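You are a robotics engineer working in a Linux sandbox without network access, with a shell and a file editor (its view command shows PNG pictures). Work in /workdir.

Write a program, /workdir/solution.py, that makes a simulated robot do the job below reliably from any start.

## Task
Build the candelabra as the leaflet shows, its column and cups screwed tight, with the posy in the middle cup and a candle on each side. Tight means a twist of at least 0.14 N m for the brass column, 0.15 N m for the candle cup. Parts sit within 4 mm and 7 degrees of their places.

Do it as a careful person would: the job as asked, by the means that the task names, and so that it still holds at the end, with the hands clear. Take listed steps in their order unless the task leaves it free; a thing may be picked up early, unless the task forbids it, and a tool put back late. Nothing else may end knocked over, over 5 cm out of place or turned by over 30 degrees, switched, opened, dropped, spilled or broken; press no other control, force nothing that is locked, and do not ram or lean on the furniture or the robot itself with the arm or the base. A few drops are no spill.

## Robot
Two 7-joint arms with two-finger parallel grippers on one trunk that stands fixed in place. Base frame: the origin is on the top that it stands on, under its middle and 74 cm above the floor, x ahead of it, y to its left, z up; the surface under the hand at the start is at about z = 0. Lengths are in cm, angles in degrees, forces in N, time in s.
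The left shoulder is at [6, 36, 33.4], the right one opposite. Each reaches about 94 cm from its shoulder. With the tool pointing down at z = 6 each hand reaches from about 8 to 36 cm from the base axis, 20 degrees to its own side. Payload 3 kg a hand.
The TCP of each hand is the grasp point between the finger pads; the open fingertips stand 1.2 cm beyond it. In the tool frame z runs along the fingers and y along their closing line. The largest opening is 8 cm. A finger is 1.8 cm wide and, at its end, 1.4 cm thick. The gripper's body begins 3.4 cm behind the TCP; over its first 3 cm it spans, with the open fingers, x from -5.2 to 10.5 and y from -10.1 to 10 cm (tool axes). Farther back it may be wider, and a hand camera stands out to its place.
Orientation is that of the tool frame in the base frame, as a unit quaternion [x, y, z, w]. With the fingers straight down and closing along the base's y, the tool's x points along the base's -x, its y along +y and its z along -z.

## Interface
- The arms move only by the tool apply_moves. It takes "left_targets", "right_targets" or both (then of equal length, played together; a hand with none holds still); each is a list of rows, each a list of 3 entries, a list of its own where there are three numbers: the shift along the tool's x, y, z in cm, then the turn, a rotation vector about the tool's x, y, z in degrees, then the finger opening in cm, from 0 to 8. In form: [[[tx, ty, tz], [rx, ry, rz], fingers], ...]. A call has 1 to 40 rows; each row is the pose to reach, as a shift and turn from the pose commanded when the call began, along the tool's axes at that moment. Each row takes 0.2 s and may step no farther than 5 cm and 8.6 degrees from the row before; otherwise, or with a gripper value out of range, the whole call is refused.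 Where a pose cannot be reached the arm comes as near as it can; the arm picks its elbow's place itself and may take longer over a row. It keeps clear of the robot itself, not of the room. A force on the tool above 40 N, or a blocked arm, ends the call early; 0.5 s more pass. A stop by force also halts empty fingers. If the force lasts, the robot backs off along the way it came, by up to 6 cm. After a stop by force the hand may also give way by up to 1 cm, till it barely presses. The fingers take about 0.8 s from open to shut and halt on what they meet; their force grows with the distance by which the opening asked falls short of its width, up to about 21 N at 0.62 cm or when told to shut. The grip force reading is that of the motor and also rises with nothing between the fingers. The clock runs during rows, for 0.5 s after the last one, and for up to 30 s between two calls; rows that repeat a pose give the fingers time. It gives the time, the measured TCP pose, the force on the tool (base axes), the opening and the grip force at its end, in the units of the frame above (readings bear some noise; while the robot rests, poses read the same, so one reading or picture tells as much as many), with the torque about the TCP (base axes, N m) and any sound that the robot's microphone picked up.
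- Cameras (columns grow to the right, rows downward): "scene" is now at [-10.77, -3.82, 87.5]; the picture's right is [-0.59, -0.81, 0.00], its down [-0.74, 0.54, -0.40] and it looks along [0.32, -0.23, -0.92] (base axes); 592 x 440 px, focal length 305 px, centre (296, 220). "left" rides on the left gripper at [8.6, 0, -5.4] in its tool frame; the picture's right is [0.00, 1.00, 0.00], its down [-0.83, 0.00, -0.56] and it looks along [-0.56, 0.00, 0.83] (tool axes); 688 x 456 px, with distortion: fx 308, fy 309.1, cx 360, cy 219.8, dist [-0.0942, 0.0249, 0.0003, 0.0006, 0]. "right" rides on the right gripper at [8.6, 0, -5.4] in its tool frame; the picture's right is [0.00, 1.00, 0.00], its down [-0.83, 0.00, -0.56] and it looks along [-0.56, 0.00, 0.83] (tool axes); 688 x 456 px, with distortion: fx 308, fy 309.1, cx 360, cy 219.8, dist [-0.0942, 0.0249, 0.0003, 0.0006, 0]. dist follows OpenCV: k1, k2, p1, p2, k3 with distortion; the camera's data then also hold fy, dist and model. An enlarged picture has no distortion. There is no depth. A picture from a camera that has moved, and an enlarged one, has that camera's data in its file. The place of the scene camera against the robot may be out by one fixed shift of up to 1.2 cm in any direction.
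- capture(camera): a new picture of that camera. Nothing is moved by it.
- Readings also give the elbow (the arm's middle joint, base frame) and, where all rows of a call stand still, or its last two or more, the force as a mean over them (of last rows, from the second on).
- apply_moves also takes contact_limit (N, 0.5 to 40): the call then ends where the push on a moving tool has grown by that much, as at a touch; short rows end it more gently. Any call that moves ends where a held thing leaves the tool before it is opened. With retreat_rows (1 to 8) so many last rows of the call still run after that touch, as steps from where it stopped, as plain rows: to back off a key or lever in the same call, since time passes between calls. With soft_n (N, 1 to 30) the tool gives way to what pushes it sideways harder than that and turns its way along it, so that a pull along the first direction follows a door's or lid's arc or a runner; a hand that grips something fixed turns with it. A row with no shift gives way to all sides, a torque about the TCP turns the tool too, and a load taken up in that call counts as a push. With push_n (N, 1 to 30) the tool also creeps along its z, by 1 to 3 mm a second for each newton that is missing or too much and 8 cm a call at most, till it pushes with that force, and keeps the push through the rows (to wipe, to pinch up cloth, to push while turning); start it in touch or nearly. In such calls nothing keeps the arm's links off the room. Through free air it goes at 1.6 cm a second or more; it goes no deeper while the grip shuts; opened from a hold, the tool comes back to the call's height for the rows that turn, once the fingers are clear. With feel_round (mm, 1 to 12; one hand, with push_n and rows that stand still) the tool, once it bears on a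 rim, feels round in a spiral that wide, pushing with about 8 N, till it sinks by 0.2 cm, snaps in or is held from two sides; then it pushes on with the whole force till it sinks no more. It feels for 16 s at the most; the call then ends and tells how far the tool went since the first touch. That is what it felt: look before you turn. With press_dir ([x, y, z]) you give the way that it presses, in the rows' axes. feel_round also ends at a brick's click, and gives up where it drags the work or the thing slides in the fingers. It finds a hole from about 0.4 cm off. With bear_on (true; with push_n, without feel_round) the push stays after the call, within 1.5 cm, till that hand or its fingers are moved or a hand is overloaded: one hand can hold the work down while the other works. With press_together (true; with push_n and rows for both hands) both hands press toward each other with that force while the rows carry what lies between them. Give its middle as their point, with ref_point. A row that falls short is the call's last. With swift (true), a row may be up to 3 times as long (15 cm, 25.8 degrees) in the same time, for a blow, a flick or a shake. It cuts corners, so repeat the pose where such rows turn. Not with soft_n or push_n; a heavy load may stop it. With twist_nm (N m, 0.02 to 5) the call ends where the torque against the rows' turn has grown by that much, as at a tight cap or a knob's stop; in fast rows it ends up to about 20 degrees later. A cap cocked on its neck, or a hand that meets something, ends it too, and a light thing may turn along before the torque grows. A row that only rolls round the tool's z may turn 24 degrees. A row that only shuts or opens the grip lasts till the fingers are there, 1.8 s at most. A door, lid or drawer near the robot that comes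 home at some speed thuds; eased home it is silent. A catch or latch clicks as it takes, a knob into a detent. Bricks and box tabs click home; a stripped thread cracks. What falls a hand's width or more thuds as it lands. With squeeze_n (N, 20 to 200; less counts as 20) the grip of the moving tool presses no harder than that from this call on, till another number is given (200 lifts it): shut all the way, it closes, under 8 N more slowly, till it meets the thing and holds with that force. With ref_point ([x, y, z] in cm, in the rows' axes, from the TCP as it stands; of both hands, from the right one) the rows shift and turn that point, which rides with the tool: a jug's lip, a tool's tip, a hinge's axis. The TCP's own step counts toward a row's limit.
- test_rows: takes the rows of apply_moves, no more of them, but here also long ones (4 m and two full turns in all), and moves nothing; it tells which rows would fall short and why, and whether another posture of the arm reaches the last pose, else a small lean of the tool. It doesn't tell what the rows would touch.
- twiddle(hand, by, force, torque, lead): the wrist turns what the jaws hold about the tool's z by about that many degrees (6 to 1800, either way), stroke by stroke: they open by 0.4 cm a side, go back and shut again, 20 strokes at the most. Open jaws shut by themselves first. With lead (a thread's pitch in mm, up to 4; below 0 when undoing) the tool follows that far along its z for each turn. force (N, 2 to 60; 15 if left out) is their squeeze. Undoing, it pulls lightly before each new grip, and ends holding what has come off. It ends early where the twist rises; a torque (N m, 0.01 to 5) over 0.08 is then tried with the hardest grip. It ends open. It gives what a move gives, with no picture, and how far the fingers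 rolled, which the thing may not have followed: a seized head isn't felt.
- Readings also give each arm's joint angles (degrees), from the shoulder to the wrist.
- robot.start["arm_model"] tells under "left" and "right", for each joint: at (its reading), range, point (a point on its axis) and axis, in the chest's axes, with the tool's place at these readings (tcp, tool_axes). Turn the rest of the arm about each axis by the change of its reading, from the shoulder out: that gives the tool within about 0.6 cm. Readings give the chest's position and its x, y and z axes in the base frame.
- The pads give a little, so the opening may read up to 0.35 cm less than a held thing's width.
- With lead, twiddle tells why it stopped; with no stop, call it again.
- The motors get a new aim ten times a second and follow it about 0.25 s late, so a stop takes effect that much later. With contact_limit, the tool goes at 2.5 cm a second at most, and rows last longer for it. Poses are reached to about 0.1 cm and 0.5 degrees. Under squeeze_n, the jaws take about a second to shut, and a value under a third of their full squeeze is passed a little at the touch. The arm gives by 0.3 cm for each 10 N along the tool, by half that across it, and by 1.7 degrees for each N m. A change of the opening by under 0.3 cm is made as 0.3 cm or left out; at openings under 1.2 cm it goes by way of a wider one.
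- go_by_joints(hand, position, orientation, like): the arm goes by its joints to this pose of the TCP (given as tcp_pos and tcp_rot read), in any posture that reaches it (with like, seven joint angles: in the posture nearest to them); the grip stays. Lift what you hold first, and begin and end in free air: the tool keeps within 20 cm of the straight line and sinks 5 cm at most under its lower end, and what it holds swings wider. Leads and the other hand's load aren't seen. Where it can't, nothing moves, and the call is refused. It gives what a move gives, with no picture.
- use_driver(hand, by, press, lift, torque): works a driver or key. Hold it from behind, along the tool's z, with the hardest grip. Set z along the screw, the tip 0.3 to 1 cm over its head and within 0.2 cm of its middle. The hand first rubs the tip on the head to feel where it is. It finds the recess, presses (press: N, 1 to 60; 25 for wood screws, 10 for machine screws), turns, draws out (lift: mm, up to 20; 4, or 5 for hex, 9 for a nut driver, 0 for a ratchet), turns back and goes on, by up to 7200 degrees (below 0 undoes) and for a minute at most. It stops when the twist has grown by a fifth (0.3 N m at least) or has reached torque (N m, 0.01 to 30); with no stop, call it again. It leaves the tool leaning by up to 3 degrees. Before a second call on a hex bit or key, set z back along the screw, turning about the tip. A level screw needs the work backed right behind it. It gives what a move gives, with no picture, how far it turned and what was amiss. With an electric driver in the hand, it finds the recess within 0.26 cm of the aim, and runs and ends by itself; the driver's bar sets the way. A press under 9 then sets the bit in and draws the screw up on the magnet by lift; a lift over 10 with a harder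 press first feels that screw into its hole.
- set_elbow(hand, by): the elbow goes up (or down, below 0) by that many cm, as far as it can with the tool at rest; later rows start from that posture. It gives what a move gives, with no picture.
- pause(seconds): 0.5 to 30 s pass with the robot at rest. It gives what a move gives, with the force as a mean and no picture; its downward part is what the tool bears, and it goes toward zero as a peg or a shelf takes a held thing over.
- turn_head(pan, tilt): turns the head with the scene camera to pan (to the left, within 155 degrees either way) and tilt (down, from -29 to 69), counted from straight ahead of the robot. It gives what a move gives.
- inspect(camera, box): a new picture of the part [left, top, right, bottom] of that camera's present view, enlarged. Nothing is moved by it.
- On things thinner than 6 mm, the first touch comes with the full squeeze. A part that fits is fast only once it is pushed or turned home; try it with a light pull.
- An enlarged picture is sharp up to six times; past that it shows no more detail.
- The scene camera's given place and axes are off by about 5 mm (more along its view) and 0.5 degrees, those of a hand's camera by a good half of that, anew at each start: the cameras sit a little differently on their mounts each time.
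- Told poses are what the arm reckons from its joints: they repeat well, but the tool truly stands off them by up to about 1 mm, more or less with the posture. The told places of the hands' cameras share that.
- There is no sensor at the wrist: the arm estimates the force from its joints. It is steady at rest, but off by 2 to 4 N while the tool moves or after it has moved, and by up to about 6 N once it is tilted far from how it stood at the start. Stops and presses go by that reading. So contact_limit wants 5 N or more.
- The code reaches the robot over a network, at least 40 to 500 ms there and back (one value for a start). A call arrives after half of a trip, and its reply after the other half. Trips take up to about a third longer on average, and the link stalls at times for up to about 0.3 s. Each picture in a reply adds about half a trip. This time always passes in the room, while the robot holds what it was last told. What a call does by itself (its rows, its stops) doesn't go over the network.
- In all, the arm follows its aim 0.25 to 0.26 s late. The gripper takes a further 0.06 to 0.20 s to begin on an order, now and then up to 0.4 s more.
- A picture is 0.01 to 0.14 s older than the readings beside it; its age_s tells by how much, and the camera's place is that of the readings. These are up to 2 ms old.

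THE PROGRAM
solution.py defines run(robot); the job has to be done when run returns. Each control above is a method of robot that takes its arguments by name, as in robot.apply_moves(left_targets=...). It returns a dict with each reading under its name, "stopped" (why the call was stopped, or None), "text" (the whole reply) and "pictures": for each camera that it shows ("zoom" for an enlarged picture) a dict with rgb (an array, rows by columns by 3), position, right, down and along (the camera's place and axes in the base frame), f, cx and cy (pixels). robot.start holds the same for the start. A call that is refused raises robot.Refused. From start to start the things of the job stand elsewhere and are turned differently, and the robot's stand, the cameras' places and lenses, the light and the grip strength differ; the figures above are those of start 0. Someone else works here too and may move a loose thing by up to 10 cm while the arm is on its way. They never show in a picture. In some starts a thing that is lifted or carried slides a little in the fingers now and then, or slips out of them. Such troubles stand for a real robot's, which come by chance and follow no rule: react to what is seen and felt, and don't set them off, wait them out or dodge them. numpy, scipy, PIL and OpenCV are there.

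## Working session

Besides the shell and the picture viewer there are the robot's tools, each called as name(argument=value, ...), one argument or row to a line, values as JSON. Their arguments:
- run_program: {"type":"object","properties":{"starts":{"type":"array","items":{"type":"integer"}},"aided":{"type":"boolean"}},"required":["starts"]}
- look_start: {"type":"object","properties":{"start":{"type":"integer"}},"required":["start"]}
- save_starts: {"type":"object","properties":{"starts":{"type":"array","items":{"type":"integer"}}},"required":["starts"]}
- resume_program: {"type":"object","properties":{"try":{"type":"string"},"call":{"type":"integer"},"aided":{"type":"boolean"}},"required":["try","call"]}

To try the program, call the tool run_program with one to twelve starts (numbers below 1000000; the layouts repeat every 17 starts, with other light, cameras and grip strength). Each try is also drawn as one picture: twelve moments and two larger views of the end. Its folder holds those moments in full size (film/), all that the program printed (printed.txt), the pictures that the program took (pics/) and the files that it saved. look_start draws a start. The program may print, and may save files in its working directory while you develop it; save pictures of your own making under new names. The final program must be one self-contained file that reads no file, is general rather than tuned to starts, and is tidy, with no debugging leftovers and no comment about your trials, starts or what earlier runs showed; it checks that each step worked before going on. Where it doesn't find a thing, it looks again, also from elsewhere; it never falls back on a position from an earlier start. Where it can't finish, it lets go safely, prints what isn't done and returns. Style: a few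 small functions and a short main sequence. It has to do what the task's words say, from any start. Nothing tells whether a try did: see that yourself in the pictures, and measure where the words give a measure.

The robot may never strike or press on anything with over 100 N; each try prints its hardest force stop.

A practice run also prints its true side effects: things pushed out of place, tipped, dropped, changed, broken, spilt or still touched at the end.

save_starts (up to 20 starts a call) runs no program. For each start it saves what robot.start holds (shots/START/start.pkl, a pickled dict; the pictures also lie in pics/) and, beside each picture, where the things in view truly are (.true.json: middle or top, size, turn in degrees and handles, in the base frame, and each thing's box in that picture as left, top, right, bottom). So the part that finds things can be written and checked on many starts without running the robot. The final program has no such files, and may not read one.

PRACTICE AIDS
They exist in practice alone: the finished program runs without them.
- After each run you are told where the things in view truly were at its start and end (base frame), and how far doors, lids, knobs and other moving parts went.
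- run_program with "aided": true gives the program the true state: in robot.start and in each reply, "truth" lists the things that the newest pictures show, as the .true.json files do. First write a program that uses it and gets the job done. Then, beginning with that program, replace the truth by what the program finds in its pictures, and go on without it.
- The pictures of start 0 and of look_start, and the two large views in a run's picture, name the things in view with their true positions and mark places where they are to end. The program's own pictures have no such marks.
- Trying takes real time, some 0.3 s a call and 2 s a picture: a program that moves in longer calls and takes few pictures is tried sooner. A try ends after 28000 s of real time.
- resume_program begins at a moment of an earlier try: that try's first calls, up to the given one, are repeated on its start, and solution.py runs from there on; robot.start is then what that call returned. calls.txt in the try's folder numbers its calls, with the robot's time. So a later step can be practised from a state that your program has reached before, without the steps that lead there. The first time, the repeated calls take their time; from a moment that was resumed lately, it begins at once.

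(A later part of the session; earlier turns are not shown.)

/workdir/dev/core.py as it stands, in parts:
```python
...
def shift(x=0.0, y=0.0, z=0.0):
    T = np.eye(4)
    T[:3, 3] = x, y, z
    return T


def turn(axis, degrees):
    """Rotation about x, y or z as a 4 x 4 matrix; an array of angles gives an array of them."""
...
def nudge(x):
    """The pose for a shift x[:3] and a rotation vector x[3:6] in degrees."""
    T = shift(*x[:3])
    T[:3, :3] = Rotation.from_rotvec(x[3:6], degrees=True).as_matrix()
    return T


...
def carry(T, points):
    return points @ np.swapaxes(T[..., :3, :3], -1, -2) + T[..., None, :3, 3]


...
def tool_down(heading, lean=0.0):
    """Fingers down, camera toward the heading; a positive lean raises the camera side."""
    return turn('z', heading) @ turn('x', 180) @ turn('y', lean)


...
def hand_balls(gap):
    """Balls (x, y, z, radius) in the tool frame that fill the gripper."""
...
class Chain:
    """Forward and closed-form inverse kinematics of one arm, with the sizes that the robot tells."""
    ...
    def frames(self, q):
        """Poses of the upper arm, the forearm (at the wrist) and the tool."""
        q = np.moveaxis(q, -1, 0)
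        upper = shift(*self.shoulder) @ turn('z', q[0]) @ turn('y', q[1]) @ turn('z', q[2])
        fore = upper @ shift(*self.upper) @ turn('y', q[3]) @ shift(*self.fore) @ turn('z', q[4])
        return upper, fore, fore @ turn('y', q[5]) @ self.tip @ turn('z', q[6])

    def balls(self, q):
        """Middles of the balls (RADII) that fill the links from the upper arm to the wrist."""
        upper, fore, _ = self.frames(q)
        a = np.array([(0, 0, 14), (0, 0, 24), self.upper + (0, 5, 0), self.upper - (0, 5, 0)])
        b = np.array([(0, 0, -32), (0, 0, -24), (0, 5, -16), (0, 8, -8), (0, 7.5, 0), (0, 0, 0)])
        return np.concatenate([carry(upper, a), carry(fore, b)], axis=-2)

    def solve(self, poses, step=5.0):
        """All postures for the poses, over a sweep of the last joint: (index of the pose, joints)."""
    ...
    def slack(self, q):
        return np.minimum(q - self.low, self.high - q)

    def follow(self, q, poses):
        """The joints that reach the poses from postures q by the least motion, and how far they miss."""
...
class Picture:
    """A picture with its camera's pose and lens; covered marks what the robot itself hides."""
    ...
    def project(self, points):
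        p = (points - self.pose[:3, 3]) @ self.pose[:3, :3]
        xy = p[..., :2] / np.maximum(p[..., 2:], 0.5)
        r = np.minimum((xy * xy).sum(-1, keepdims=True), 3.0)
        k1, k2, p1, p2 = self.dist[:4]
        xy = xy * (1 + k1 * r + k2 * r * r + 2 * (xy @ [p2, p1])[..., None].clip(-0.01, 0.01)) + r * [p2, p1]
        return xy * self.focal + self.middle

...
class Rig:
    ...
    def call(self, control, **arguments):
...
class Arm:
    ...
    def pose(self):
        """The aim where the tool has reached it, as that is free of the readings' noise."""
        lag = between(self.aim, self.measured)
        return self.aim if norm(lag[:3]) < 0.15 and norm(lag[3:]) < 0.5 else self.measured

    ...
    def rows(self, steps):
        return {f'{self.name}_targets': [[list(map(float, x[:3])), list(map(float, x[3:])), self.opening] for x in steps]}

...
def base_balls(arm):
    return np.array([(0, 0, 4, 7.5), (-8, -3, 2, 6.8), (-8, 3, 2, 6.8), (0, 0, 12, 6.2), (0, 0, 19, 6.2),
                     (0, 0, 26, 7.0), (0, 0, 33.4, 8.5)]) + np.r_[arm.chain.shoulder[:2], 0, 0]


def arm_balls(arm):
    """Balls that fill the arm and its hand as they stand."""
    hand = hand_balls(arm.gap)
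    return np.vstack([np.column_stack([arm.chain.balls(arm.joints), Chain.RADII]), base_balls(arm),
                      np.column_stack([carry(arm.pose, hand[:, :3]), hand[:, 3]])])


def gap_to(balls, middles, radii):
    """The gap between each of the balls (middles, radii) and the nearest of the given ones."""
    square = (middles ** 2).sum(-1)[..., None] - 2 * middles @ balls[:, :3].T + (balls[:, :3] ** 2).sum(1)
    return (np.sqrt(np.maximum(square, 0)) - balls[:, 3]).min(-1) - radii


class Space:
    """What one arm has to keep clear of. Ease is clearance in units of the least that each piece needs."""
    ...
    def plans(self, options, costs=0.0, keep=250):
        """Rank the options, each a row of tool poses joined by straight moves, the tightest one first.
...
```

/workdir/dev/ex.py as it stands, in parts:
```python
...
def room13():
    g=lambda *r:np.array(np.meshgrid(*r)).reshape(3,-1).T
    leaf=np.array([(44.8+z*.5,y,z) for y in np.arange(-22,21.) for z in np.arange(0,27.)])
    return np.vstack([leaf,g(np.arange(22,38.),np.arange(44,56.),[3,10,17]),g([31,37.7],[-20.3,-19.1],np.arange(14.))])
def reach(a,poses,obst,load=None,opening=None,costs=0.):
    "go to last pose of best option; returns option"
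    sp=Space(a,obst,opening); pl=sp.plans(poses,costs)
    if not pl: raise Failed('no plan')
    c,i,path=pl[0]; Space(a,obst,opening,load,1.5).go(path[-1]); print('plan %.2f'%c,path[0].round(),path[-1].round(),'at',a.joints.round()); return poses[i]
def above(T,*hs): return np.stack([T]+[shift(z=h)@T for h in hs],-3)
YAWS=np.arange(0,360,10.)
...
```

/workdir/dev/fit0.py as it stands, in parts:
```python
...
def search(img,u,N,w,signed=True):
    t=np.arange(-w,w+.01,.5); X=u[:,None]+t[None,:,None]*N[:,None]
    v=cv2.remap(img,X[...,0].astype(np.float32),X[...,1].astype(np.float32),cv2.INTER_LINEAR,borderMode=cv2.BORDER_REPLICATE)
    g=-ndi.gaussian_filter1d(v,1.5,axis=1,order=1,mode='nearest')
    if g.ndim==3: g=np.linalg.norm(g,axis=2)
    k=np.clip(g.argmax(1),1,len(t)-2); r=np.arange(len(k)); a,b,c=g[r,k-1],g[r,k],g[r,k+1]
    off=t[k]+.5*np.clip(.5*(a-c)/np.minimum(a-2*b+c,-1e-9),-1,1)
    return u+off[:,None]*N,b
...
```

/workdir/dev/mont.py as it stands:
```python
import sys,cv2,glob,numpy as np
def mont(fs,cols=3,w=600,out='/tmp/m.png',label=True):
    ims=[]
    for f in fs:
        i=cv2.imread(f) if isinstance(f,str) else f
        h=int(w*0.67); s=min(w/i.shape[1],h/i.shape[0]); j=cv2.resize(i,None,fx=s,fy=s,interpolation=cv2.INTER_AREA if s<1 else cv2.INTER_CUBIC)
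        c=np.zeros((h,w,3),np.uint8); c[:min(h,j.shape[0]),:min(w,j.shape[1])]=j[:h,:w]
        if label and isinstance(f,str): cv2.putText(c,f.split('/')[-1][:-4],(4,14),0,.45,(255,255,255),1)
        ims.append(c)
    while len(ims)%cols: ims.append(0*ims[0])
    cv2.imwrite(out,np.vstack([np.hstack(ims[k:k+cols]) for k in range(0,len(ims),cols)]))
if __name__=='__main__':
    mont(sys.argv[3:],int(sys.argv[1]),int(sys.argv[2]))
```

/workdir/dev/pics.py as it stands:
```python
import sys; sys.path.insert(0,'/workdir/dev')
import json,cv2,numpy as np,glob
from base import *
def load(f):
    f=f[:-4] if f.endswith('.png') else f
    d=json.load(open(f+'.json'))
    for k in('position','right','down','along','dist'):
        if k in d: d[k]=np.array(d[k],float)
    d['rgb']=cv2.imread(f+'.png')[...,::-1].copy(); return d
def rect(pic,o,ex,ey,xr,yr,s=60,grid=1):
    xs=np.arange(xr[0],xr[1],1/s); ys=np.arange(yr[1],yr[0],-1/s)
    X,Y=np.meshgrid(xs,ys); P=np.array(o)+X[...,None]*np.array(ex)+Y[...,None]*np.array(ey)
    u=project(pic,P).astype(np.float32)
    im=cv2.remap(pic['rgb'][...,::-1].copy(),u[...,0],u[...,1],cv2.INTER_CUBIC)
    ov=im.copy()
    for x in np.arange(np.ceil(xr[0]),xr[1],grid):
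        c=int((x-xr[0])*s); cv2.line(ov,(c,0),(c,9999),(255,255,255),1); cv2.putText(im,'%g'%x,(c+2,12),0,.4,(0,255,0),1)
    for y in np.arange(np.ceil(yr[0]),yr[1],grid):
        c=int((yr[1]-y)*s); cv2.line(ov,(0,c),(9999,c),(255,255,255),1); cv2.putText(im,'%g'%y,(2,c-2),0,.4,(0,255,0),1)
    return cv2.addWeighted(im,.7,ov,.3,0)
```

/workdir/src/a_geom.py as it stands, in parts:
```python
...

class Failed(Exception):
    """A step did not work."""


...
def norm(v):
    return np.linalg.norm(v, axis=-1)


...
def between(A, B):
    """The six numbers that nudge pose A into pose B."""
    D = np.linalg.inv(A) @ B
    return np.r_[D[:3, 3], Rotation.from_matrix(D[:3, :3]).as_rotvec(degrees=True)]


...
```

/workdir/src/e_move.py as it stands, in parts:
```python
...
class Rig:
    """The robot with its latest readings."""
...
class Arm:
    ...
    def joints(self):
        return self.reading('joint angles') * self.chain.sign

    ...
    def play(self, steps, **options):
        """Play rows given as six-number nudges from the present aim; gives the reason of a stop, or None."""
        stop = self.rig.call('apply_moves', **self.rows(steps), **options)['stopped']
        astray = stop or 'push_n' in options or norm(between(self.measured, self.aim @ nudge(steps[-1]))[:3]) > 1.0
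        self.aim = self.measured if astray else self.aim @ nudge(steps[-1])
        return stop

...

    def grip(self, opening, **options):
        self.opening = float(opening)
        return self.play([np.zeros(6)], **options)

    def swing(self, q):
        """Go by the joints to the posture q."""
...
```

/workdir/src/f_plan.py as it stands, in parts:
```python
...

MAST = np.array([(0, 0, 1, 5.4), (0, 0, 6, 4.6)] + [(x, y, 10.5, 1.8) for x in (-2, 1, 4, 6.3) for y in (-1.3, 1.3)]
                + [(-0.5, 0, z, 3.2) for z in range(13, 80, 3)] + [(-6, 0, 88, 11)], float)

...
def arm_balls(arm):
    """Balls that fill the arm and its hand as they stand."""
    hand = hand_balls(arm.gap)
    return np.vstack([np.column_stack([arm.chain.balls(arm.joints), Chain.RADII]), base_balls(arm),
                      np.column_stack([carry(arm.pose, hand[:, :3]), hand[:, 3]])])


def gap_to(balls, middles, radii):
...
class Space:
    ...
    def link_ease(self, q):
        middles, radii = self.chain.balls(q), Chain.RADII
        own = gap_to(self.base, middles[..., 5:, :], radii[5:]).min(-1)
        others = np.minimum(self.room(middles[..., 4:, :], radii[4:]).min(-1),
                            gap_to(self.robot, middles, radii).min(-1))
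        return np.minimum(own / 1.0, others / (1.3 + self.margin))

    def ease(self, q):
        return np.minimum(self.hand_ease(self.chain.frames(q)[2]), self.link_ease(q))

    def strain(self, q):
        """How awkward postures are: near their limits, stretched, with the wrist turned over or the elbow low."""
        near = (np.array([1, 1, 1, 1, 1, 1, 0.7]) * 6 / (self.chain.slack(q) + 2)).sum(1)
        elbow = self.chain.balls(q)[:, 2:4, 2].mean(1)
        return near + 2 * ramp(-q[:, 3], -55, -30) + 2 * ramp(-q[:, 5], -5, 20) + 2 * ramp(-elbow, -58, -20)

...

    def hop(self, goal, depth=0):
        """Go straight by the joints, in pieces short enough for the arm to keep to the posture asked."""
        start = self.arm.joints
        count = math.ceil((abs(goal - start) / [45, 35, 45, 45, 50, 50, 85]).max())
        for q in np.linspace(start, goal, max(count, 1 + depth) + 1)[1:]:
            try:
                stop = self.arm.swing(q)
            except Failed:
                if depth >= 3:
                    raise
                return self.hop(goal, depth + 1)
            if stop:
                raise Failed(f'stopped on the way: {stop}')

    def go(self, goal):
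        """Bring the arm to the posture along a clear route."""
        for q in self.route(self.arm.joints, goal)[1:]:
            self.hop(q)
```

```bash
cd /workdir && python3 - <<'EOF'
s=open('src/f_plan.py').read()
i=s.index('    def hop(')
j=s.index('    def go(')
s=s[:i]+'''    def hop(self, goal):
        """Go straight by the joints, in pieces short enough for the arm to keep to the posture asked."""
        start = self.arm.joints
        count = math.ceil((abs(goal - start) / [45, 35, 45, 45, 50, 50, 85]).max())
        for q in np.linspace(start, goal, count + 1)[1:]:
            try:
                stop = self.arm.swing(q)
            except Failed:
                trace('refused', self.arm.joints.round(), q.round(), self.chain.frames(q)[2][:3, 3].round(1))
                stop = self.arm.through(self.chain.frames(np.linspace(self.arm.joints, q, 40))[2][1:])
            if stop:
                raise Failed(f'stopped on the way: {stop}')

'''+s[j:]
open('src/f_plan.py','w').write(s)
s=open('src/e_move.py').read()
s=s.replace('''    def grip(self, opening''','''    def through(self, poses, **options):
        """Go through a dense row of poses."""
        steps = np.array([between(self.aim, pose) for pose in poses])
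        moves = np.diff(steps, axis=0, prepend=0)
        stride = max(1, int(1 / max(norm(moves[:, :3]).max() / 3, norm(moves[:, 3:]).max() / 7, 0.05)))
        return self.play(steps[::-stride][::-1], **options)

    def grip(self, opening''')
open('src/e_move.py','w').write(s)
s=open('src/a_geom.py').read()
s=s.replace('''class Failed(Exception):''','''def trace(*words):  # DEV
    print(*words)  # DEV


class Failed(Exception):''')
open('src/a_geom.py','w').write(s)
EOF
./build
```

```text
(no output)
```

resume_program(
  try="016_start13",
  call=77,
  aided=true,
)

```text
start 13: the program ran to its end; ended at 200 s after 26 calls; force stops 0; side effects: none; picture: runs/020_start13/film.png
truly, at the start (base frame, cm): candelabra foot middle [24.8, -2.1, 1.7], turned -92.0 degrees; candelabra branch middle [41.5, 0.9, 1.3], turned -91.0 degrees; drip dish middle [21.7, 32.5, 2.2], turned 90.0 degrees; drip dish middle [28.7, 32.5, 2.2], turned 90.0 degrees; drip dish middle [35.7, 32.5, 2.2], turned 90.0 degrees; short dinner candle middle [31.0, -20.3, 7.1], turned 100.0 degrees; short dinner candle middle [37.7, -19.1, 7.1], turned 100.0 degrees; taped posy middle [6.0, -17.1, 1.9], turned -154.0 degrees; brass column middle [23.7, 13.7, 1.4], turned 107.0 degrees; candle cup middle [7.3, 22.2, 1.7], turned 167.0 degrees; candle cup middle [34.8, 16.7, 1.7], turned -98.0 degrees; candle cup middle [39.8, 21.9, 1.7], turned 30.0 degrees; white rose middle [31.8, 46.0, 8.9], turned 90.0 degrees; red ranunculus middle [35.4, 52.0, 8.7], turned 90.0 degrees; candelabra leaflet middle [54.4, -1.2, 13.3], turned -91.0 degrees; purple rose middle [28.3, 52.0, 8.9], turned 90.0 degrees
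truly, at the end (base frame, cm): candelabra foot middle [24.7, -2.2, 1.7], turned -95.0 degrees; candelabra branch middle [24.7, -2.2, 11.0], turned 160.0 degrees; drip dish middle [21.7, 32.5, 2.2], turned 90.0 degrees; drip dish middle [28.7, 32.5, 2.2], turned 90.0 degrees; drip dish middle [35.7, 32.5, 2.2], turned 90.0 degrees; short dinner candle middle [31.0, -20.3, 7.1], turned 100.0 degrees; short dinner candle middle [37.7, -19.1, 7.1], turned 100.0 degrees; taped posy middle [6.0, -17.1, 1.9], turned -154.0 degrees; brass column middle [24.7, -2.2, 6.1], turned 70.0 degrees; candle cup middle [7.3, 22.2, 1.7], turned 167.0 degrees; candle cup middle [34.8, 16.7, 1.7], turned -98.0 degrees; candle cup middle [39.8, 21.9, 1.7], turned 30.0 degrees; branch holder middle [35.1, 2.7, 1.5], turned -95.0 degrees; purple rose middle [28.3, 52.0, 8.9], turned 90.0 degrees; white rose middle [31.8, 46.0, 8.9], turned 90.0 degrees; red ranunculus middle [35.4, 52.0, 8.7], turned 90.0 degrees
pick branch right 0 4.23 [ 44.  41.  35. 120. -50.  44. -15.]
refused [ 37.  25.  36. 133. -31.  31. -32.] [ 41.  34.  42. 121. -42.  50. -19.] [15.2 17.2  8.5]
 locate branch [20.39 11.47  1.43] [-0.   -0.42  0.01] q 0.84
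shut t 185.1 [16.45 16.07  1.71] F [-0.3  0.2 -1.3] T [ 0.13  0.05 -0.08] gap 2.32 36.8 j7 -11.3 
lift t 186.3 [16.47 16.    4.25] F [-0.4  1.  -4.3] T [ 0.   -0.03 -0.07] gap 2.32 37.3 j7 -13.0 
 inhand branch [-0.    0.05  0.06  0.35  0.   -0.01] [ 5.81 -0.    1.47] q 0.70
place 34 4.70 [  49.   45.   18.   98.  -12.  120. -175.]
 inhand branch [ 0.    0.02 -0.02  0.13 -0.    0.  ] [ 5.84 -0.    1.46] q 0.58
[([24.7, -2.3, 16.1], 160.0, 1), ([35.1, 2.7, 1.5], -95.0, 0)] [([24.7, -2.2, 6.1], 70.0, 0)]
 locate column [24.71 -2.19  2.6 ] [0. 0. 0.] q 0.25
in t 196.3 [24.91 -1.76 13.36] F [-0.8  1.5  2.5] T [0.07 0.24 0.3 ] gap 2.32 36.8 j7 -174.5 
[24.74 -2.21  7.36]
[([24.7, -2.2, 11.0], 160.0, 0), ([35.1, 2.7, 1.5], -95.0, 0)]
```

```bash
cd /workdir && R=runs/020_start13; python3 dev/mont.py 3 520 $R/b_loc.png $R/b_in.png $R/c_in.png $R/c_loc.png $(ls $R/pics/*right.png | tail -3 | sed -n '1p;3p')
```

```text
(no output)
```

View /tmp/m.png

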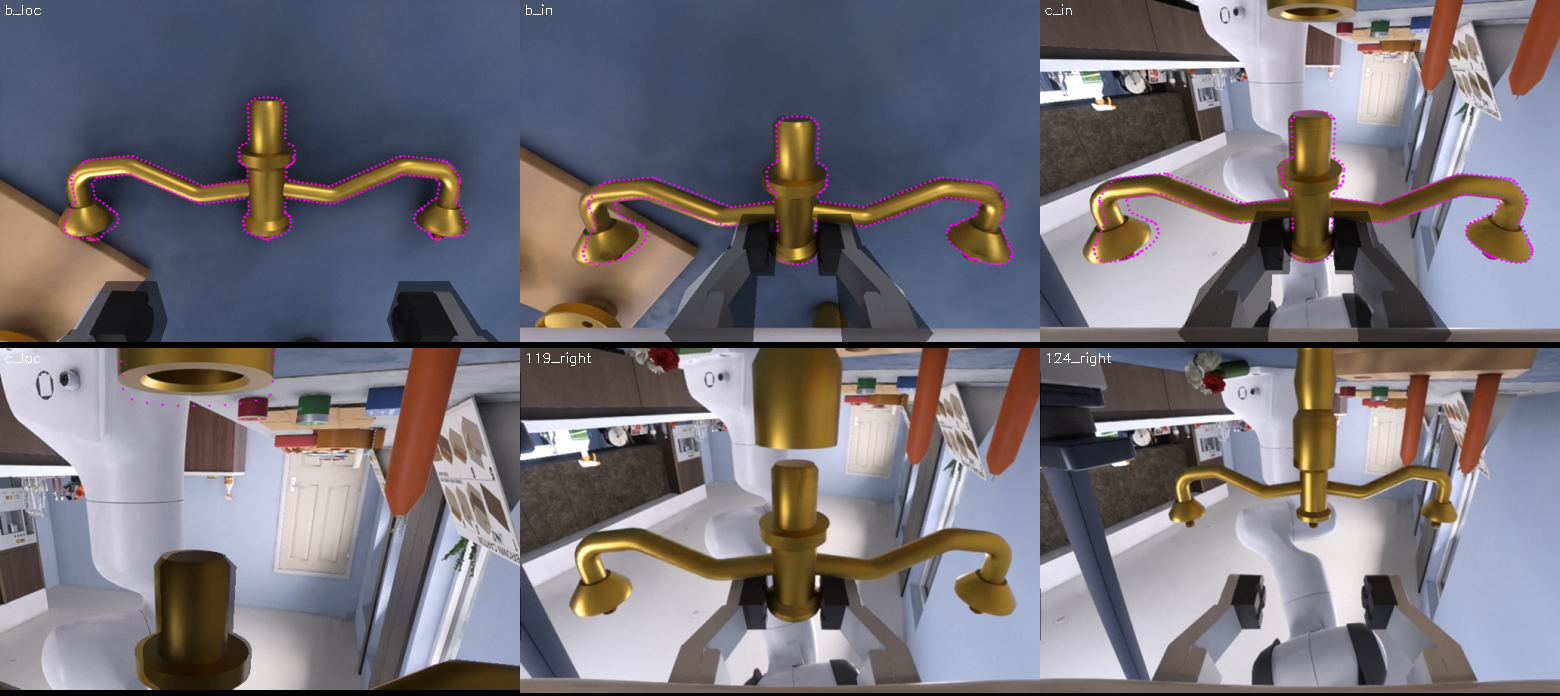

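```bash
cd /workdir
tail -1 runs/020_start13/calls.txt; cat > solution.py <<'EOF'
import sys; sys.path.insert(0,'/workdir/dev')
from w1 import *
import re
def run(robot):
    rig=Rig(robot); L,a=rig.arms; O=room13()
    reach(L,above(shift(30,50,40)@tool_down(YAWS)),O)
    log=[]
    def probe(T,d,tag):
        try: reach_q=Space(a,O).plans(above((shift(z=max(0,28-T[2,3]))@T)[None]))[0][2][0]
        except IndexError: print(tag,'no plan'); return
        Space(a,O,margin=1.5).go(reach_q)
        n=34; poses=[T]+[shift(*(np.array(d)*.5*(i+1)))@T for i in range(n)]
        r=rig.call('test_rows',**a.rows([between(a.aim,p) for p in poses]))
        txt=[l for l in r['text'].split('\n') if 'short' in l or 'row' in l]
        m=re.search(r'rows? (\d+)',' '.join(txt))
        if not m: print(tag,'free',txt); return
        k=int(m.group(1))-1; q=a.joints[None]
        for p in [shift(z=h)@T for h in np.linspace(a.aim[2,3]-T[2,3],0,6)]+poses[:k+1]: q,_=a.chain.follow(q,p[None])
        hb=hand_balls(8); mid=carry(poses[k],hb[:,:3]); lb=a.chain.balls(q)[0]
        out=[]
        for nm,B in (('mast',MAST),('other',arm_balls(L)),('own',base_balls(a))):
            g=gap_to(B,mid,hb[:,3]); gl=gap_to(B,lb,Chain.RADII); gl[:5]+=99*(nm=='own')
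            out.append(f'{nm} h{g.min():.1f}{hb[g.argmin(),:3].round()} l{gl.min():.1f}#{gl.argmin()}')
        print(tag,k,poses[k][:3,3],*out,'slack',a.chain.slack(q).min().round(),'|',' '.join(txt)[:230 if len(log)<2 else 0],re.findall(r'\((.*?)\)',' '.join(txt))[:1]); log.append(1)
    for hd in (0,90,180):
        for z in (2,9,16):
            probe(shift(24,0,z)@tool_down(hd),(-1,0,0),f'mast hd{hd} z{z}')
    for hd in (-90,180): probe(shift(0,20,2)@tool_down(hd),(0,-1,0),f'mastside hd{hd}')
    for hd in (-60,30,120):
        probe(shift(17,14,2)@tool_down(hd),(-.5,.85,0),f'lbase hd{hd} z2')
        probe(shift(17,14,14)@tool_down(hd),(-.5,.85,0),f'lbase hd{hd} z14')
    for hd,l in ((0,0),(90,0),(180,0),(0,40),(180,-35),(180,40),(0,-35)):
        probe(shift(32,-36,2)@tool_down(hd,l),(-1,0,0),f'own hd{hd} l{l}')
EOF
```

```text
102 199.6 s capture
```

run_program(
  starts=[13],
)

```text
start 13: the program crashed; ended at 37 s after 37 calls; force stops 0; side effects: none; picture: runs/021_start13/film.png
truly, at the start (base frame, cm): candelabra foot middle [24.8, -2.1, 1.7], turned -92.0 degrees; candelabra branch middle [41.5, 0.9, 1.3], turned -91.0 degrees; drip dish middle [21.7, 32.5, 2.2], turned 90.0 degrees; drip dish middle [28.7, 32.5, 2.2], turned 90.0 degrees; drip dish middle [35.7, 32.5, 2.2], turned 90.0 degrees; short dinner candle middle [31.0, -20.3, 7.1], turned 100.0 degrees; short dinner candle middle [37.7, -19.1, 7.1], turned 100.0 degrees; taped posy middle [6.0, -17.1, 1.9], turned -154.0 degrees; brass column middle [23.7, 13.7, 1.4], turned 107.0 degrees; candle cup middle [7.3, 22.2, 1.7], turned 167.0 degrees; candle cup middle [34.8, 16.7, 1.7], turned -98.0 degrees; candle cup middle [39.8, 21.9, 1.7], turned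 30.0 degrees; white rose middle [31.8, 46.0, 8.9], turned 90.0 degrees; red ranunculus middle [35.4, 52.0, 8.7], turned 90.0 degrees; candelabra leaflet middle [54.4, -1.2, 13.3], turned -91.0 degrees; purple rose middle [28.3, 52.0, 8.9], turned 90.0 degrees
truly, at the end (base frame, cm): candelabra foot middle [24.8, -2.1, 1.7], turned -92.0 degrees; candelabra branch middle [41.5, 0.9, 1.3], turned -91.0 degrees; drip dish middle [21.7, 32.5, 2.2], turned 90.0 degrees; drip dish middle [28.7, 32.5, 2.2], turned 90.0 degrees; drip dish middle [35.7, 32.5, 2.2], turned 90.0 degrees; short dinner candle middle [31.0, -20.3, 7.1], turned 100.0 degrees; short dinner candle middle [37.7, -19.1, 7.1], turned 100.0 degrees; taped posy middle [6.0, -17.1, 1.9], turned -154.0 degrees; brass column middle [23.7, 13.7, 1.4], turned 107.0 degrees; candle cup middle [7.3, 22.2, 1.7], turned 167.0 degrees; candle cup middle [34.8, 16.7, 1.7], turned -98.0 degrees; candle cup middle [39.8, 21.9, 1.7], turned 30.0 degrees; purple rose middle [28.3, 52.0, 8.9], turned 90.0 degrees; white rose middle [31.8, 46.0, 8.9], turned 90.0 degrees; red ranunculus middle [35.4, 52.0, 8.7], turned 90.0 degrees; pink dahlia middle [24.9, 46.0, 8.6], turned 90.0 degrees
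_joints', hand=self.name, position=pose[:3, 3].tolist(),
           ~~~~~~~~~~~~~^^^^^^^^^^^^^^^^^^^^^^^^^^^^^^^^^^^^^^^^^^^^^^^^^^^^^^^^^^^^^^^
                         orientation=Rotation.from_matrix(pose[:3, :3]).as_quat().tolist(),
                         ^^^^^^^^^^^^^^^^^^^^^^^^^^^^^^^^^^^^^^^^^^^^^^^^^^^^^^^^^^^^^^^^^^
                         like=(q * self.chain.sign).tolist())['stopped']
                         ^^^^^^^^^^^^^^^^^^^^^^^^^^^^^^^^^^^^
  File "/workdir/dev/core.py", line 475, in call
    raise Failed(f'{control} was refused: {refusal}')
core.Failed: go_by_joints was refused: it found no way there; nothing moved

During handling of the above exception, another exception occurred:

Traceback (most recent call last):
  File "/workdir/dev/core.py", line 473, in call
    reply = getattr(self.robot, control)(**arguments)
Refused: row 1 steps farther than a row can; nothing moved

During handling of the above exception, another exception occurred:

Traceback (most recent call last):
  File "solution.py", line 31, in run
    probe(shift(17,14,14)@tool_down(hd),(-.5,.85,0),f'lbase hd{hd} z14')
    ~~~~~^^^^^^^^^^^^^^^^^^^^^^^^^^^^^^^^^^^^^^^^^^^^^^^^^^^^^^^^^^^^^^^
  File "solution.py", line 11, in probe
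    Space(a,O,margin=1.5).go(reach_q)
    ~~~~~~~~~~~~~~~~~~~~~~~~^^^^^^^^^
  File "/workdir/dev/core.py", line 717, in go
    self.hop(q)
    ~~~~~~~~^^^
  File "/workdir/dev/core.py", line 710, in hop
    stop = self.arm.through(self.chain.frames(np.linspace(self.arm.joints, q, 40))[2][1:])
  File "/workdir/dev/core.py", line 534, in through
    return self.play(steps[::-stride][::-1], **options)
           ~~~~~~~~~^^^^^^^^^^^^^^^^^^^^^^^^^^^^^^^^^^^
  File "/workdir/dev/core.py", line 515, in play
    stop = self.rig.call('apply_moves', **self.rows(steps), **options)['stopped']
           ~~~~~~~~~~~~~^^^^^^^^^^^^^^^^^^^^^^^^^^^^^^^^^^^^^^^^^^^^^^
  File "/workdir/dev/core.py", line 475, in call
    raise Failed(f'{control} was refused: {refusal}')
core.Failed: apply_moves was refused: row 1 steps farther than a row can; nothing moved
```

```bash
cd /workdir && grep -v '^plan' runs/021_start13/printed.txt | cut -c1-400 | head -12
```

```text
mast hd0 z2 32 [8. 0. 2.] mast h-2.5[-4. -1. -8.] l-0.9#8 other h18.3[ 0. -8. -6.] l23.7#4 own h18.2[ 0.  8. -6.] l15.3#9 slack 14.0 | right hand would fall short: row 33, 34, 35 (row 33: the arm would meet the robot's body; short by 0.6 cm and 0.0 degrees; no clear posture reaches the last pose from here; it does with the tool turned by [-21.0, 21.0, 0.0] degree ["row 33: the arm would meet the r
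mast hd0 z9 free ['every row is in reach']
mast hd0 z16 free ['every row is in reach']
mast hd90 z2 22 [13.  0.  2.] mast h-2.9[ 0. -8. -8.] l-3.2#8 other h18.5[ 9. -1. -7.] l24.2#4 own h23.5[-4. -1. -5.] l16.4#9 slack 1.0 | right hand would fall short: row 23, 24, 25, 26, 27, 28, 29, 30, 31, 32, 33, 34, 35 (row 23: the arm would meet the robot's body; short by 0.4 cm and 0.0 degrees; no clear posture reaches the last pose from here) ["row 23: the arm would meet the robot's body; sh
mast hd90 z9 26 [11.  0.  9.] mast h-2.0[ 0. -8. -6.] l-3.7#8 other h19.3[ 9. -1. -7.] l25.0#7 own h22.8[  0.   0. -24.] l14.8#9 slack 1.0 |  ["row 27: the arm would meet the robot's body; short by 0.3 cm and 0.0 degrees; no clear posture reaches the last pose from here"]
mast hd90 z16 30 [ 9.  0. 16.] mast h-4.2[ 0. -8. -6.] l1.8#8 other h18.2[ 9. -1. -7.] l28.6#8 own h22.7[  0.   0. -20.] l12.1#7 slack 11.0 |  ["row 31: the arm would meet the robot's body; short by 0.8 cm and 0.0 degrees; no clear posture reaches the last pose from here; it does with the tool turned by [0.0, 30.0, 0.0] degrees about the base axes"]
mast hd180 z2 20 [14.  0.  2.] mast h-1.7[ 9. -1. -7.] l-5.0#7 other h19.4[ 0.  8. -6.] l22.5#4 own h19.4[ 0. -8. -6.] l17.2#5 slack 18.0 |  ["row 21: the arm would meet the robot's body; short by 0.4 cm and 0.0 degrees; no clear posture reaches the last pose from here"]
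mast hd180 z9 26 [11.  0.  9.] mast h-2.7[ 9. -1. -7.] l-0.7#8 other h19.9[ 0.  8. -6.] l28.2#7 own h19.9[ 0. -8. -6.] l14.1#9 slack 12.0 |  ["row 27: the arm would meet the robot's body; short by 0.6 cm and 0.0 degrees; no clear posture reaches the last pose from here; it does with the tool turned by [0.0, 30.0, 0.0] degrees about the base axes"]
mast hd180 z16 29 [ 9.5  0.  16. ] mast h-4.0[ 9. -1. -7.] l1.3#8 other h18.8[ 0.  8. -8.] l28.2#8 own h18.8[ 0. -8. -8.] l12.7#7 slack 11.0 |  ["row 30: the arm would meet the robot's body; short by 0.5 cm and 0.0 degrees; no clear posture reaches the last pose from here; it does with the tool turned by [-21.0, 21.0, 0.0] degrees about the base axes"]
mastside hd-90 no plan
mastside hd180 no plan
lbase hd-60 z2 18 [12.5  21.65  2.  ] mast h11.5[ 0.  8. -6.] l7.3#8 other h3.0[-4. -1. -5.] l12.5#9 own h41.2[ 9.  1. -7.] l27.4#6 slack 41.0 |  ['row 19: the arm would meet the other arm; short by 0.5 cm and 0.0 degrees; no clear posture reaches the last pose from here']
```

```bash
cd /workdir && cat > /tmp/t.py <<'EOF'
from w1 import *
from pics import load
p=Picture(load('runs/009_start13/pics/010_right.png')); print(p.pose[:3,3])
im=p.rgb[...,::-1].astype(np.uint8); S=3
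im=cv2.resize(im,None,fx=S,fy=S,interpolation=cv2.INTER_CUBIC)
def dr(P,c): cv2.polylines(im,[((p.project(P)+.5)*S).astype(np.int32)],True,c,1)
for x in range(-12,9,4): dr(np.array([(x,y,0) for y in np.linspace(-30,30,20)]+[(x,y,0) for y in np.linspace(30,-30,20)]),(0,255,255) if x==0 else (0,160,0))
for y in range(-32,33,4): dr(np.array([(x,y,0) for x in (-12,8)]),(0,255,255) if y==0 else (0,160,0))
cv2.imwrite('/tmp/a.png',im[:620,330:1730])
s=Picture(load('shots/13/pics/000_scene.png')); print(s.pose[:3,3])
im=cv2.resize(s.rgb[...,::-1].astype(np.uint8),None,fx=6,fy=6,interpolation=cv2.INTER_CUBIC); p=s; S=6
for x in range(-12,9,4): dr(np.array([(x,y,0) for y in (-32,32)]),(0,255,255) if x==0 else (0,160,0))
for y in range(-32,33,4): dr(np.array([(x,y,0) for x in (-12,8)]),(0,255,255) if y==0 else (0,160,0))
cv2.imwrite('/tmp/m.png',np.vstack([cv2.imread('/tmp/a.png'),im[1350:1950,1150:2550]]))
EOF
./py /tmp/t.py
```

```text
[39.81 -0.01 29.75]
[-10.3    1.18  87.05]
```

View /tmp/m.png

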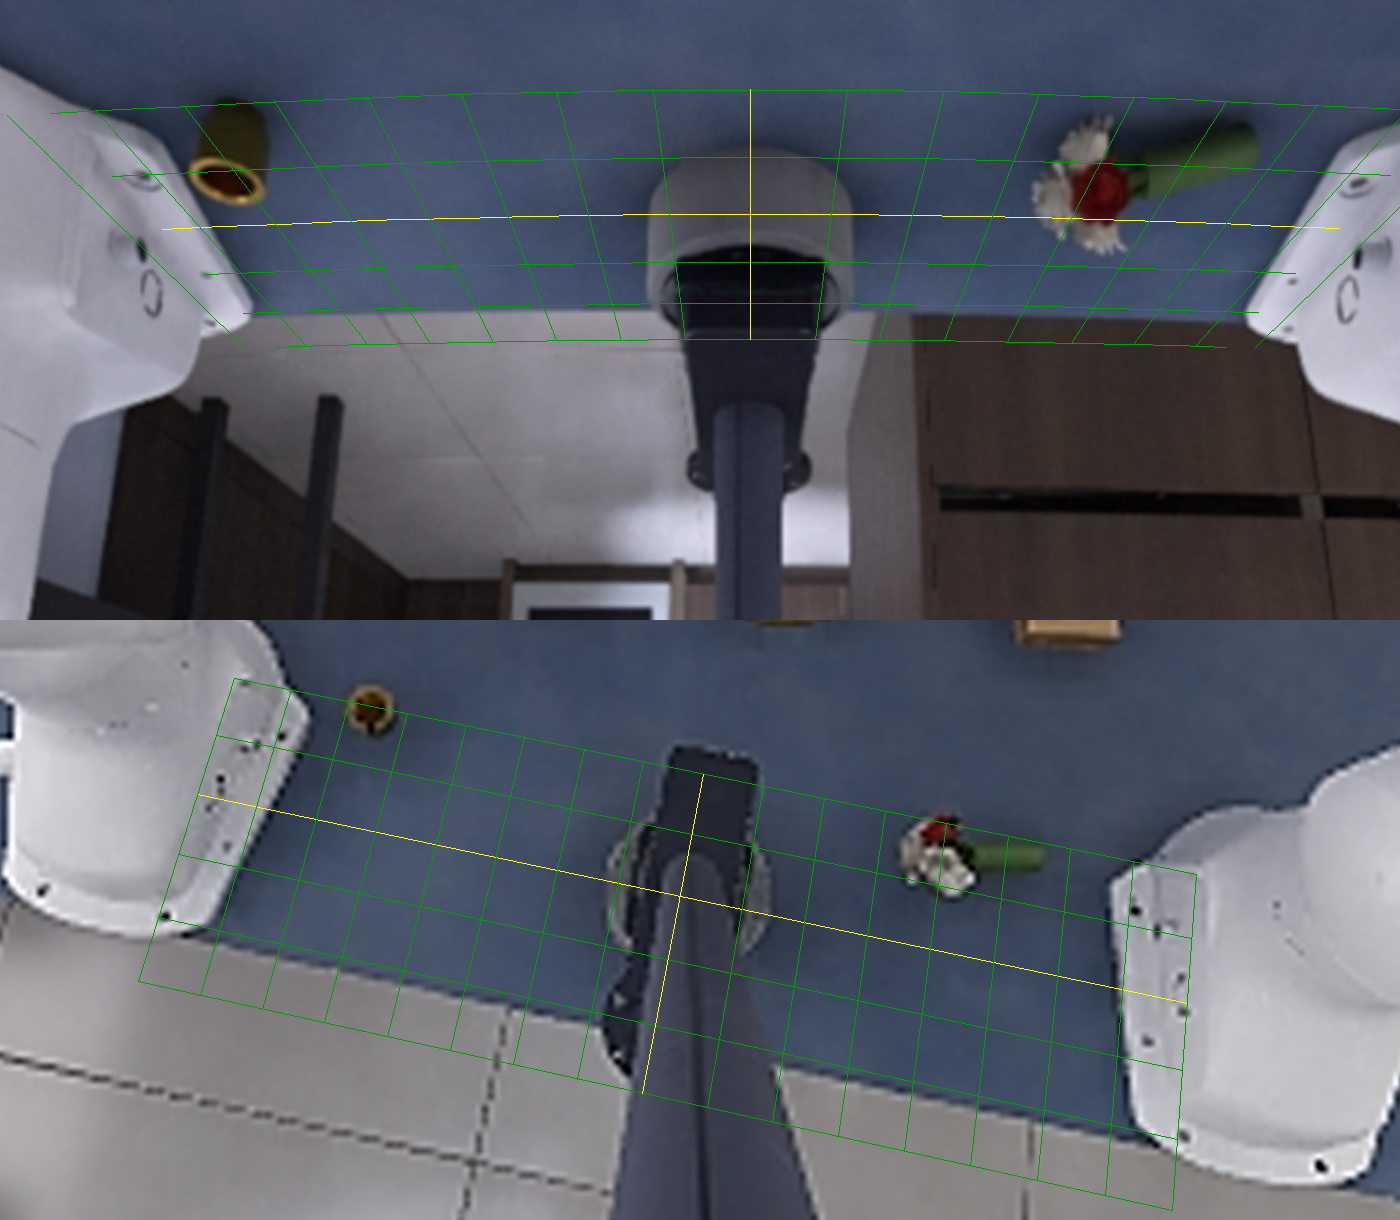

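```bash
cd /workdir && grep -v '^plan' runs/021_start13/printed.txt | cut -c1-200 | sed -n 13,22p; tail -5 runs/021_start13/calls.txt
```

```text
lbase hd-60 z14 11 [14.25 18.68 14.  ] mast h11.0[ 0.  8. -6.] l6.1#8 other h5.7[  0.   0. -20.] l14.3#9 own h39.1[ 9.  1. -7.] l24.7#6 slack 51.0 |  ['row 12: the arm would meet the other arm; short 
refused [-11.  40.  97. 127. -44.  67. -56.] [ -11.   42.   98.  127.  -45.   68. -100.] [17. 14. 28.]
lbase hd30 z2 12 [14.  19.1  2. ] mast h11.6[ 0.  8. -8.] l7.6#8 other h1.4[ 0. -8. -6.] l15.4#9 own h39.8[ 0.  8. -6.] l25.8#6 slack 30.0 |  ["row 13: the arm would meet the robot's body; short by 0.
refused [-10.  44.  98. 126. -48.  70. -73.] [ -11.   42.   98.  127.  -45.   68. -100.] [17. 14. 28.]
Traceback (most recent call last):
  File "/workdir/dev/core.py", line 473, in call
    reply = getattr(self.robot, control)(**arguments)
30 33.5 s go_by_joints
31 33.5 s test_rows
32 35.4 s go_by_joints
33 37.2 s apply_moves
34 37.3 s test_rows
```

```bash
cd /workdir && python3 - <<'EOF'
s=open('src/f_plan.py').read()
s=s.replace("[(-0.5, 0, z, 3.2) for z in range(13, 80, 3)]","[(-0.4, 0, z, 2.2) for z in range(13, 80, 2)]").replace("(0, 0, 1, 5.4), (0, 0, 6, 4.6)","(0, 0, 1, 4.8), (0, 0, 5, 4.6)")
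s=s.replace('''    hand = hand_balls(arm.gap)
    return np.vstack([np.column_stack([arm.chain.balls(arm.joints), Chain.RADII]), base_balls(arm),
''','''    hand = hand_balls(arm.gap)
    shoulder = carry(shift(*arm.chain.shoulder) @ turn('z', arm.joints[0]), np.array([(0, -6.5, 0), (0, 6.5, 0)]))
    return np.vstack([np.column_stack([arm.chain.balls(arm.joints), Chain.RADII]), base_balls(arm),
                      np.column_stack([shoulder, [6.3, 6.3]]),
''')
open('src/f_plan.py','w').write(s)
s=open('src/e_move.py').read()
s=s.replace('''        astray = stop or 'push_n' in options or norm(between(self.measured, self.aim @ nudge(steps[-1]))[:3]) > 1.0
''','''        lag = between(self.measured, self.aim @ nudge(steps[-1]))
        astray = stop or 'push_n' in options or norm(lag[:3]) > 1.0 or norm(lag[3:]) > 4
''')
open('src/e_move.py','w').write(s)
EOF
./build
cat > solution.py <<'EOF'
import sys; sys.path.insert(0,'/workdir/dev')
from w1 import *
def run(robot):
    rig=Rig(robot); L,a=rig.arms
    g=lambda *r:np.array(np.meshgrid(*r)).reshape(3,-1).T
    O=np.vstack([room13(),g(np.arange(-10,60.,2),np.arange(-70,70.,2),[15.])])
    Space(L,O).go(np.array([90,-20,0,120,0,60,0.]))
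    rnd=np.random.default_rng(1); log=[]
    for n in range(150):
        own=n>=90
        c=np.array([6,-36,0.]) if own else np.array([6,36,0.])
        az=rnd.uniform(-110,130) if own else rnd.uniform(-125,-10)
        d=np.array([np.cos(np.radians(az)),np.sin(np.radians(az)),0]); z=rnd.choice([1.5,1.5,1.5,8,16])
        R=tool_down(rnd.uniform(0,360),rnd.uniform(-35,50) if rnd.random()<.6 or own else 0)
        poses=np.array([shift(*(c+d*r+UP*z))@R for r in np.arange(28,8,-.5)][:37])
        hb=hand_balls(4.5); gp=gap_to(base_balls(a if own else L),carry(poses,hb[:,:3]),hb[:,3]).min(1)
        k=np.argmax(gp<2.0) if (gp<2).any() else len(gp)-1
        i,Q=a.chain.solve(poses[k][None]); sp=Space(a,O)
        if not len(Q): continue
        cost=sp.strain(Q)+.004*abs(Q-a.joints).sum(1)+3/np.clip(Space(a,O+100).link_ease(Q),.05,5); q=Q[cost.argmin()][None]
        for T in list(poses[k::-4])+[shift(z=h)@poses[0] for h in np.arange(0,27-z,3)]: q,m=a.chain.follow(q,T[None])
        if m[0]>.1 or sp.ease(q)[0]<1: continue
        try: sp.go(q[0])
        except Failed as e: print(e); continue
        a.opening=4.5
        r=rig.call('test_rows',**a.rows([between(a.aim,p) for p in poses])); a.opening=8.
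        log.append((own,poses,r['text'],a.joints,a.aim,L.joints))
    pickle.dump(log,open('probe.pkl','wb')); print(len(log))
EOF
```

```text
(no output)
```

run_program(
  starts=[13],
)

```text
start 13: the program ran to its end; ended at 359 s after 241 calls; force stops 0; side effects: none; picture: runs/022_start13/film.png
truly, at the start (base frame, cm): candelabra foot middle [24.8, -2.1, 1.7], turned -92.0 degrees; candelabra branch middle [41.5, 0.9, 1.3], turned -91.0 degrees; drip dish middle [21.7, 32.5, 2.2], turned 90.0 degrees; drip dish middle [28.7, 32.5, 2.2], turned 90.0 degrees; drip dish middle [35.7, 32.5, 2.2], turned 90.0 degrees; short dinner candle middle [31.0, -20.3, 7.1], turned 100.0 degrees; short dinner candle middle [37.7, -19.1, 7.1], turned 100.0 degrees; taped posy middle [6.0, -17.1, 1.9], turned -154.0 degrees; brass column middle [23.7, 13.7, 1.4], turned 107.0 degrees; candle cup middle [7.3, 22.2, 1.7], turned 167.0 degrees; candle cup middle [34.8, 16.7, 1.7], turned -98.0 degrees; candle cup middle [39.8, 21.9, 1.7], turned 30.0 degrees; white rose middle [31.8, 46.0, 8.9], turned 90.0 degrees; red ranunculus middle [35.4, 52.0, 8.7], turned 90.0 degrees; candelabra leaflet middle [54.4, -1.2, 13.3], turned -91.0 degrees; purple rose middle [28.3, 52.0, 8.9], turned 90.0 degrees
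truly, at the end (base frame, cm): candelabra foot middle [24.8, -2.1, 1.7], turned -92.0 degrees; candelabra branch middle [41.5, 0.9, 1.3], turned -91.0 degrees; drip dish middle [21.7, 32.5, 2.2], turned 90.0 degrees; drip dish middle [28.7, 32.5, 2.2], turned 90.0 degrees; drip dish middle [35.7, 32.5, 2.2], turned 90.0 degrees; short dinner candle middle [31.0, -20.3, 7.1], turned 100.0 degrees; short dinner candle middle [37.7, -19.1, 7.1], turned 100.0 degrees; taped posy middle [6.0, -17.1, 1.9], turned -154.0 degrees; brass column middle [23.7, 13.7, 1.4], turned 107.0 degrees; candle cup middle [7.3, 22.2, 1.7], turned 167.0 degrees; candle cup middle [34.8, 16.7, 1.7], turned -98.0 degrees; candle cup middle [39.8, 21.9, 1.7], turned 30.0 degrees; brown carton left bottom flap middle [13.0, -86.0, 0.8], turned to 0.0 degrees (shut 90.0, open 0.0); brown carton left wall middle [21.2, -86.0, 0.8], turned to 2.0 degrees (shut 90.0, open 0.0); brown carton front bottom flap middle [12.6, -89.0, 0.2], turned to 0.0 degrees (shut 90.0, open 0.0); brown carton middle [21.2, -89.0, 0.2], turned -90.0 degrees
truly, parts that move: brown carton left wall turns from 90 (shut) to 0 (open) degrees: 2 at the start, 2 to 2 on the way, 2 at the end; brown carton left bottom flap turns from 90 (shut) to 0 (open) degrees: 0 at the start, 0 to 0 on the way, 0 at the end; brown carton front bottom flap turns from 90 (shut) to 0 (open) degrees: 0 at the start, 0 to 0 on the way, 0 at the end; brown carton back wall turns from 90 (shut) to 0 (open) degrees: 178 at the start, 178 to 178 on the way, 178 at the end
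no clear way for the arm
no clear way for the arm
no clear way for the arm
no clear way for the arm
refused [ 35.  63.  71.  63. -55. 120.   5.] [ 25.  44.  64.  89. -47.  82.  26.] [28.9 25.6 26.8]
no clear way for the arm
no clear way for the arm
63
```

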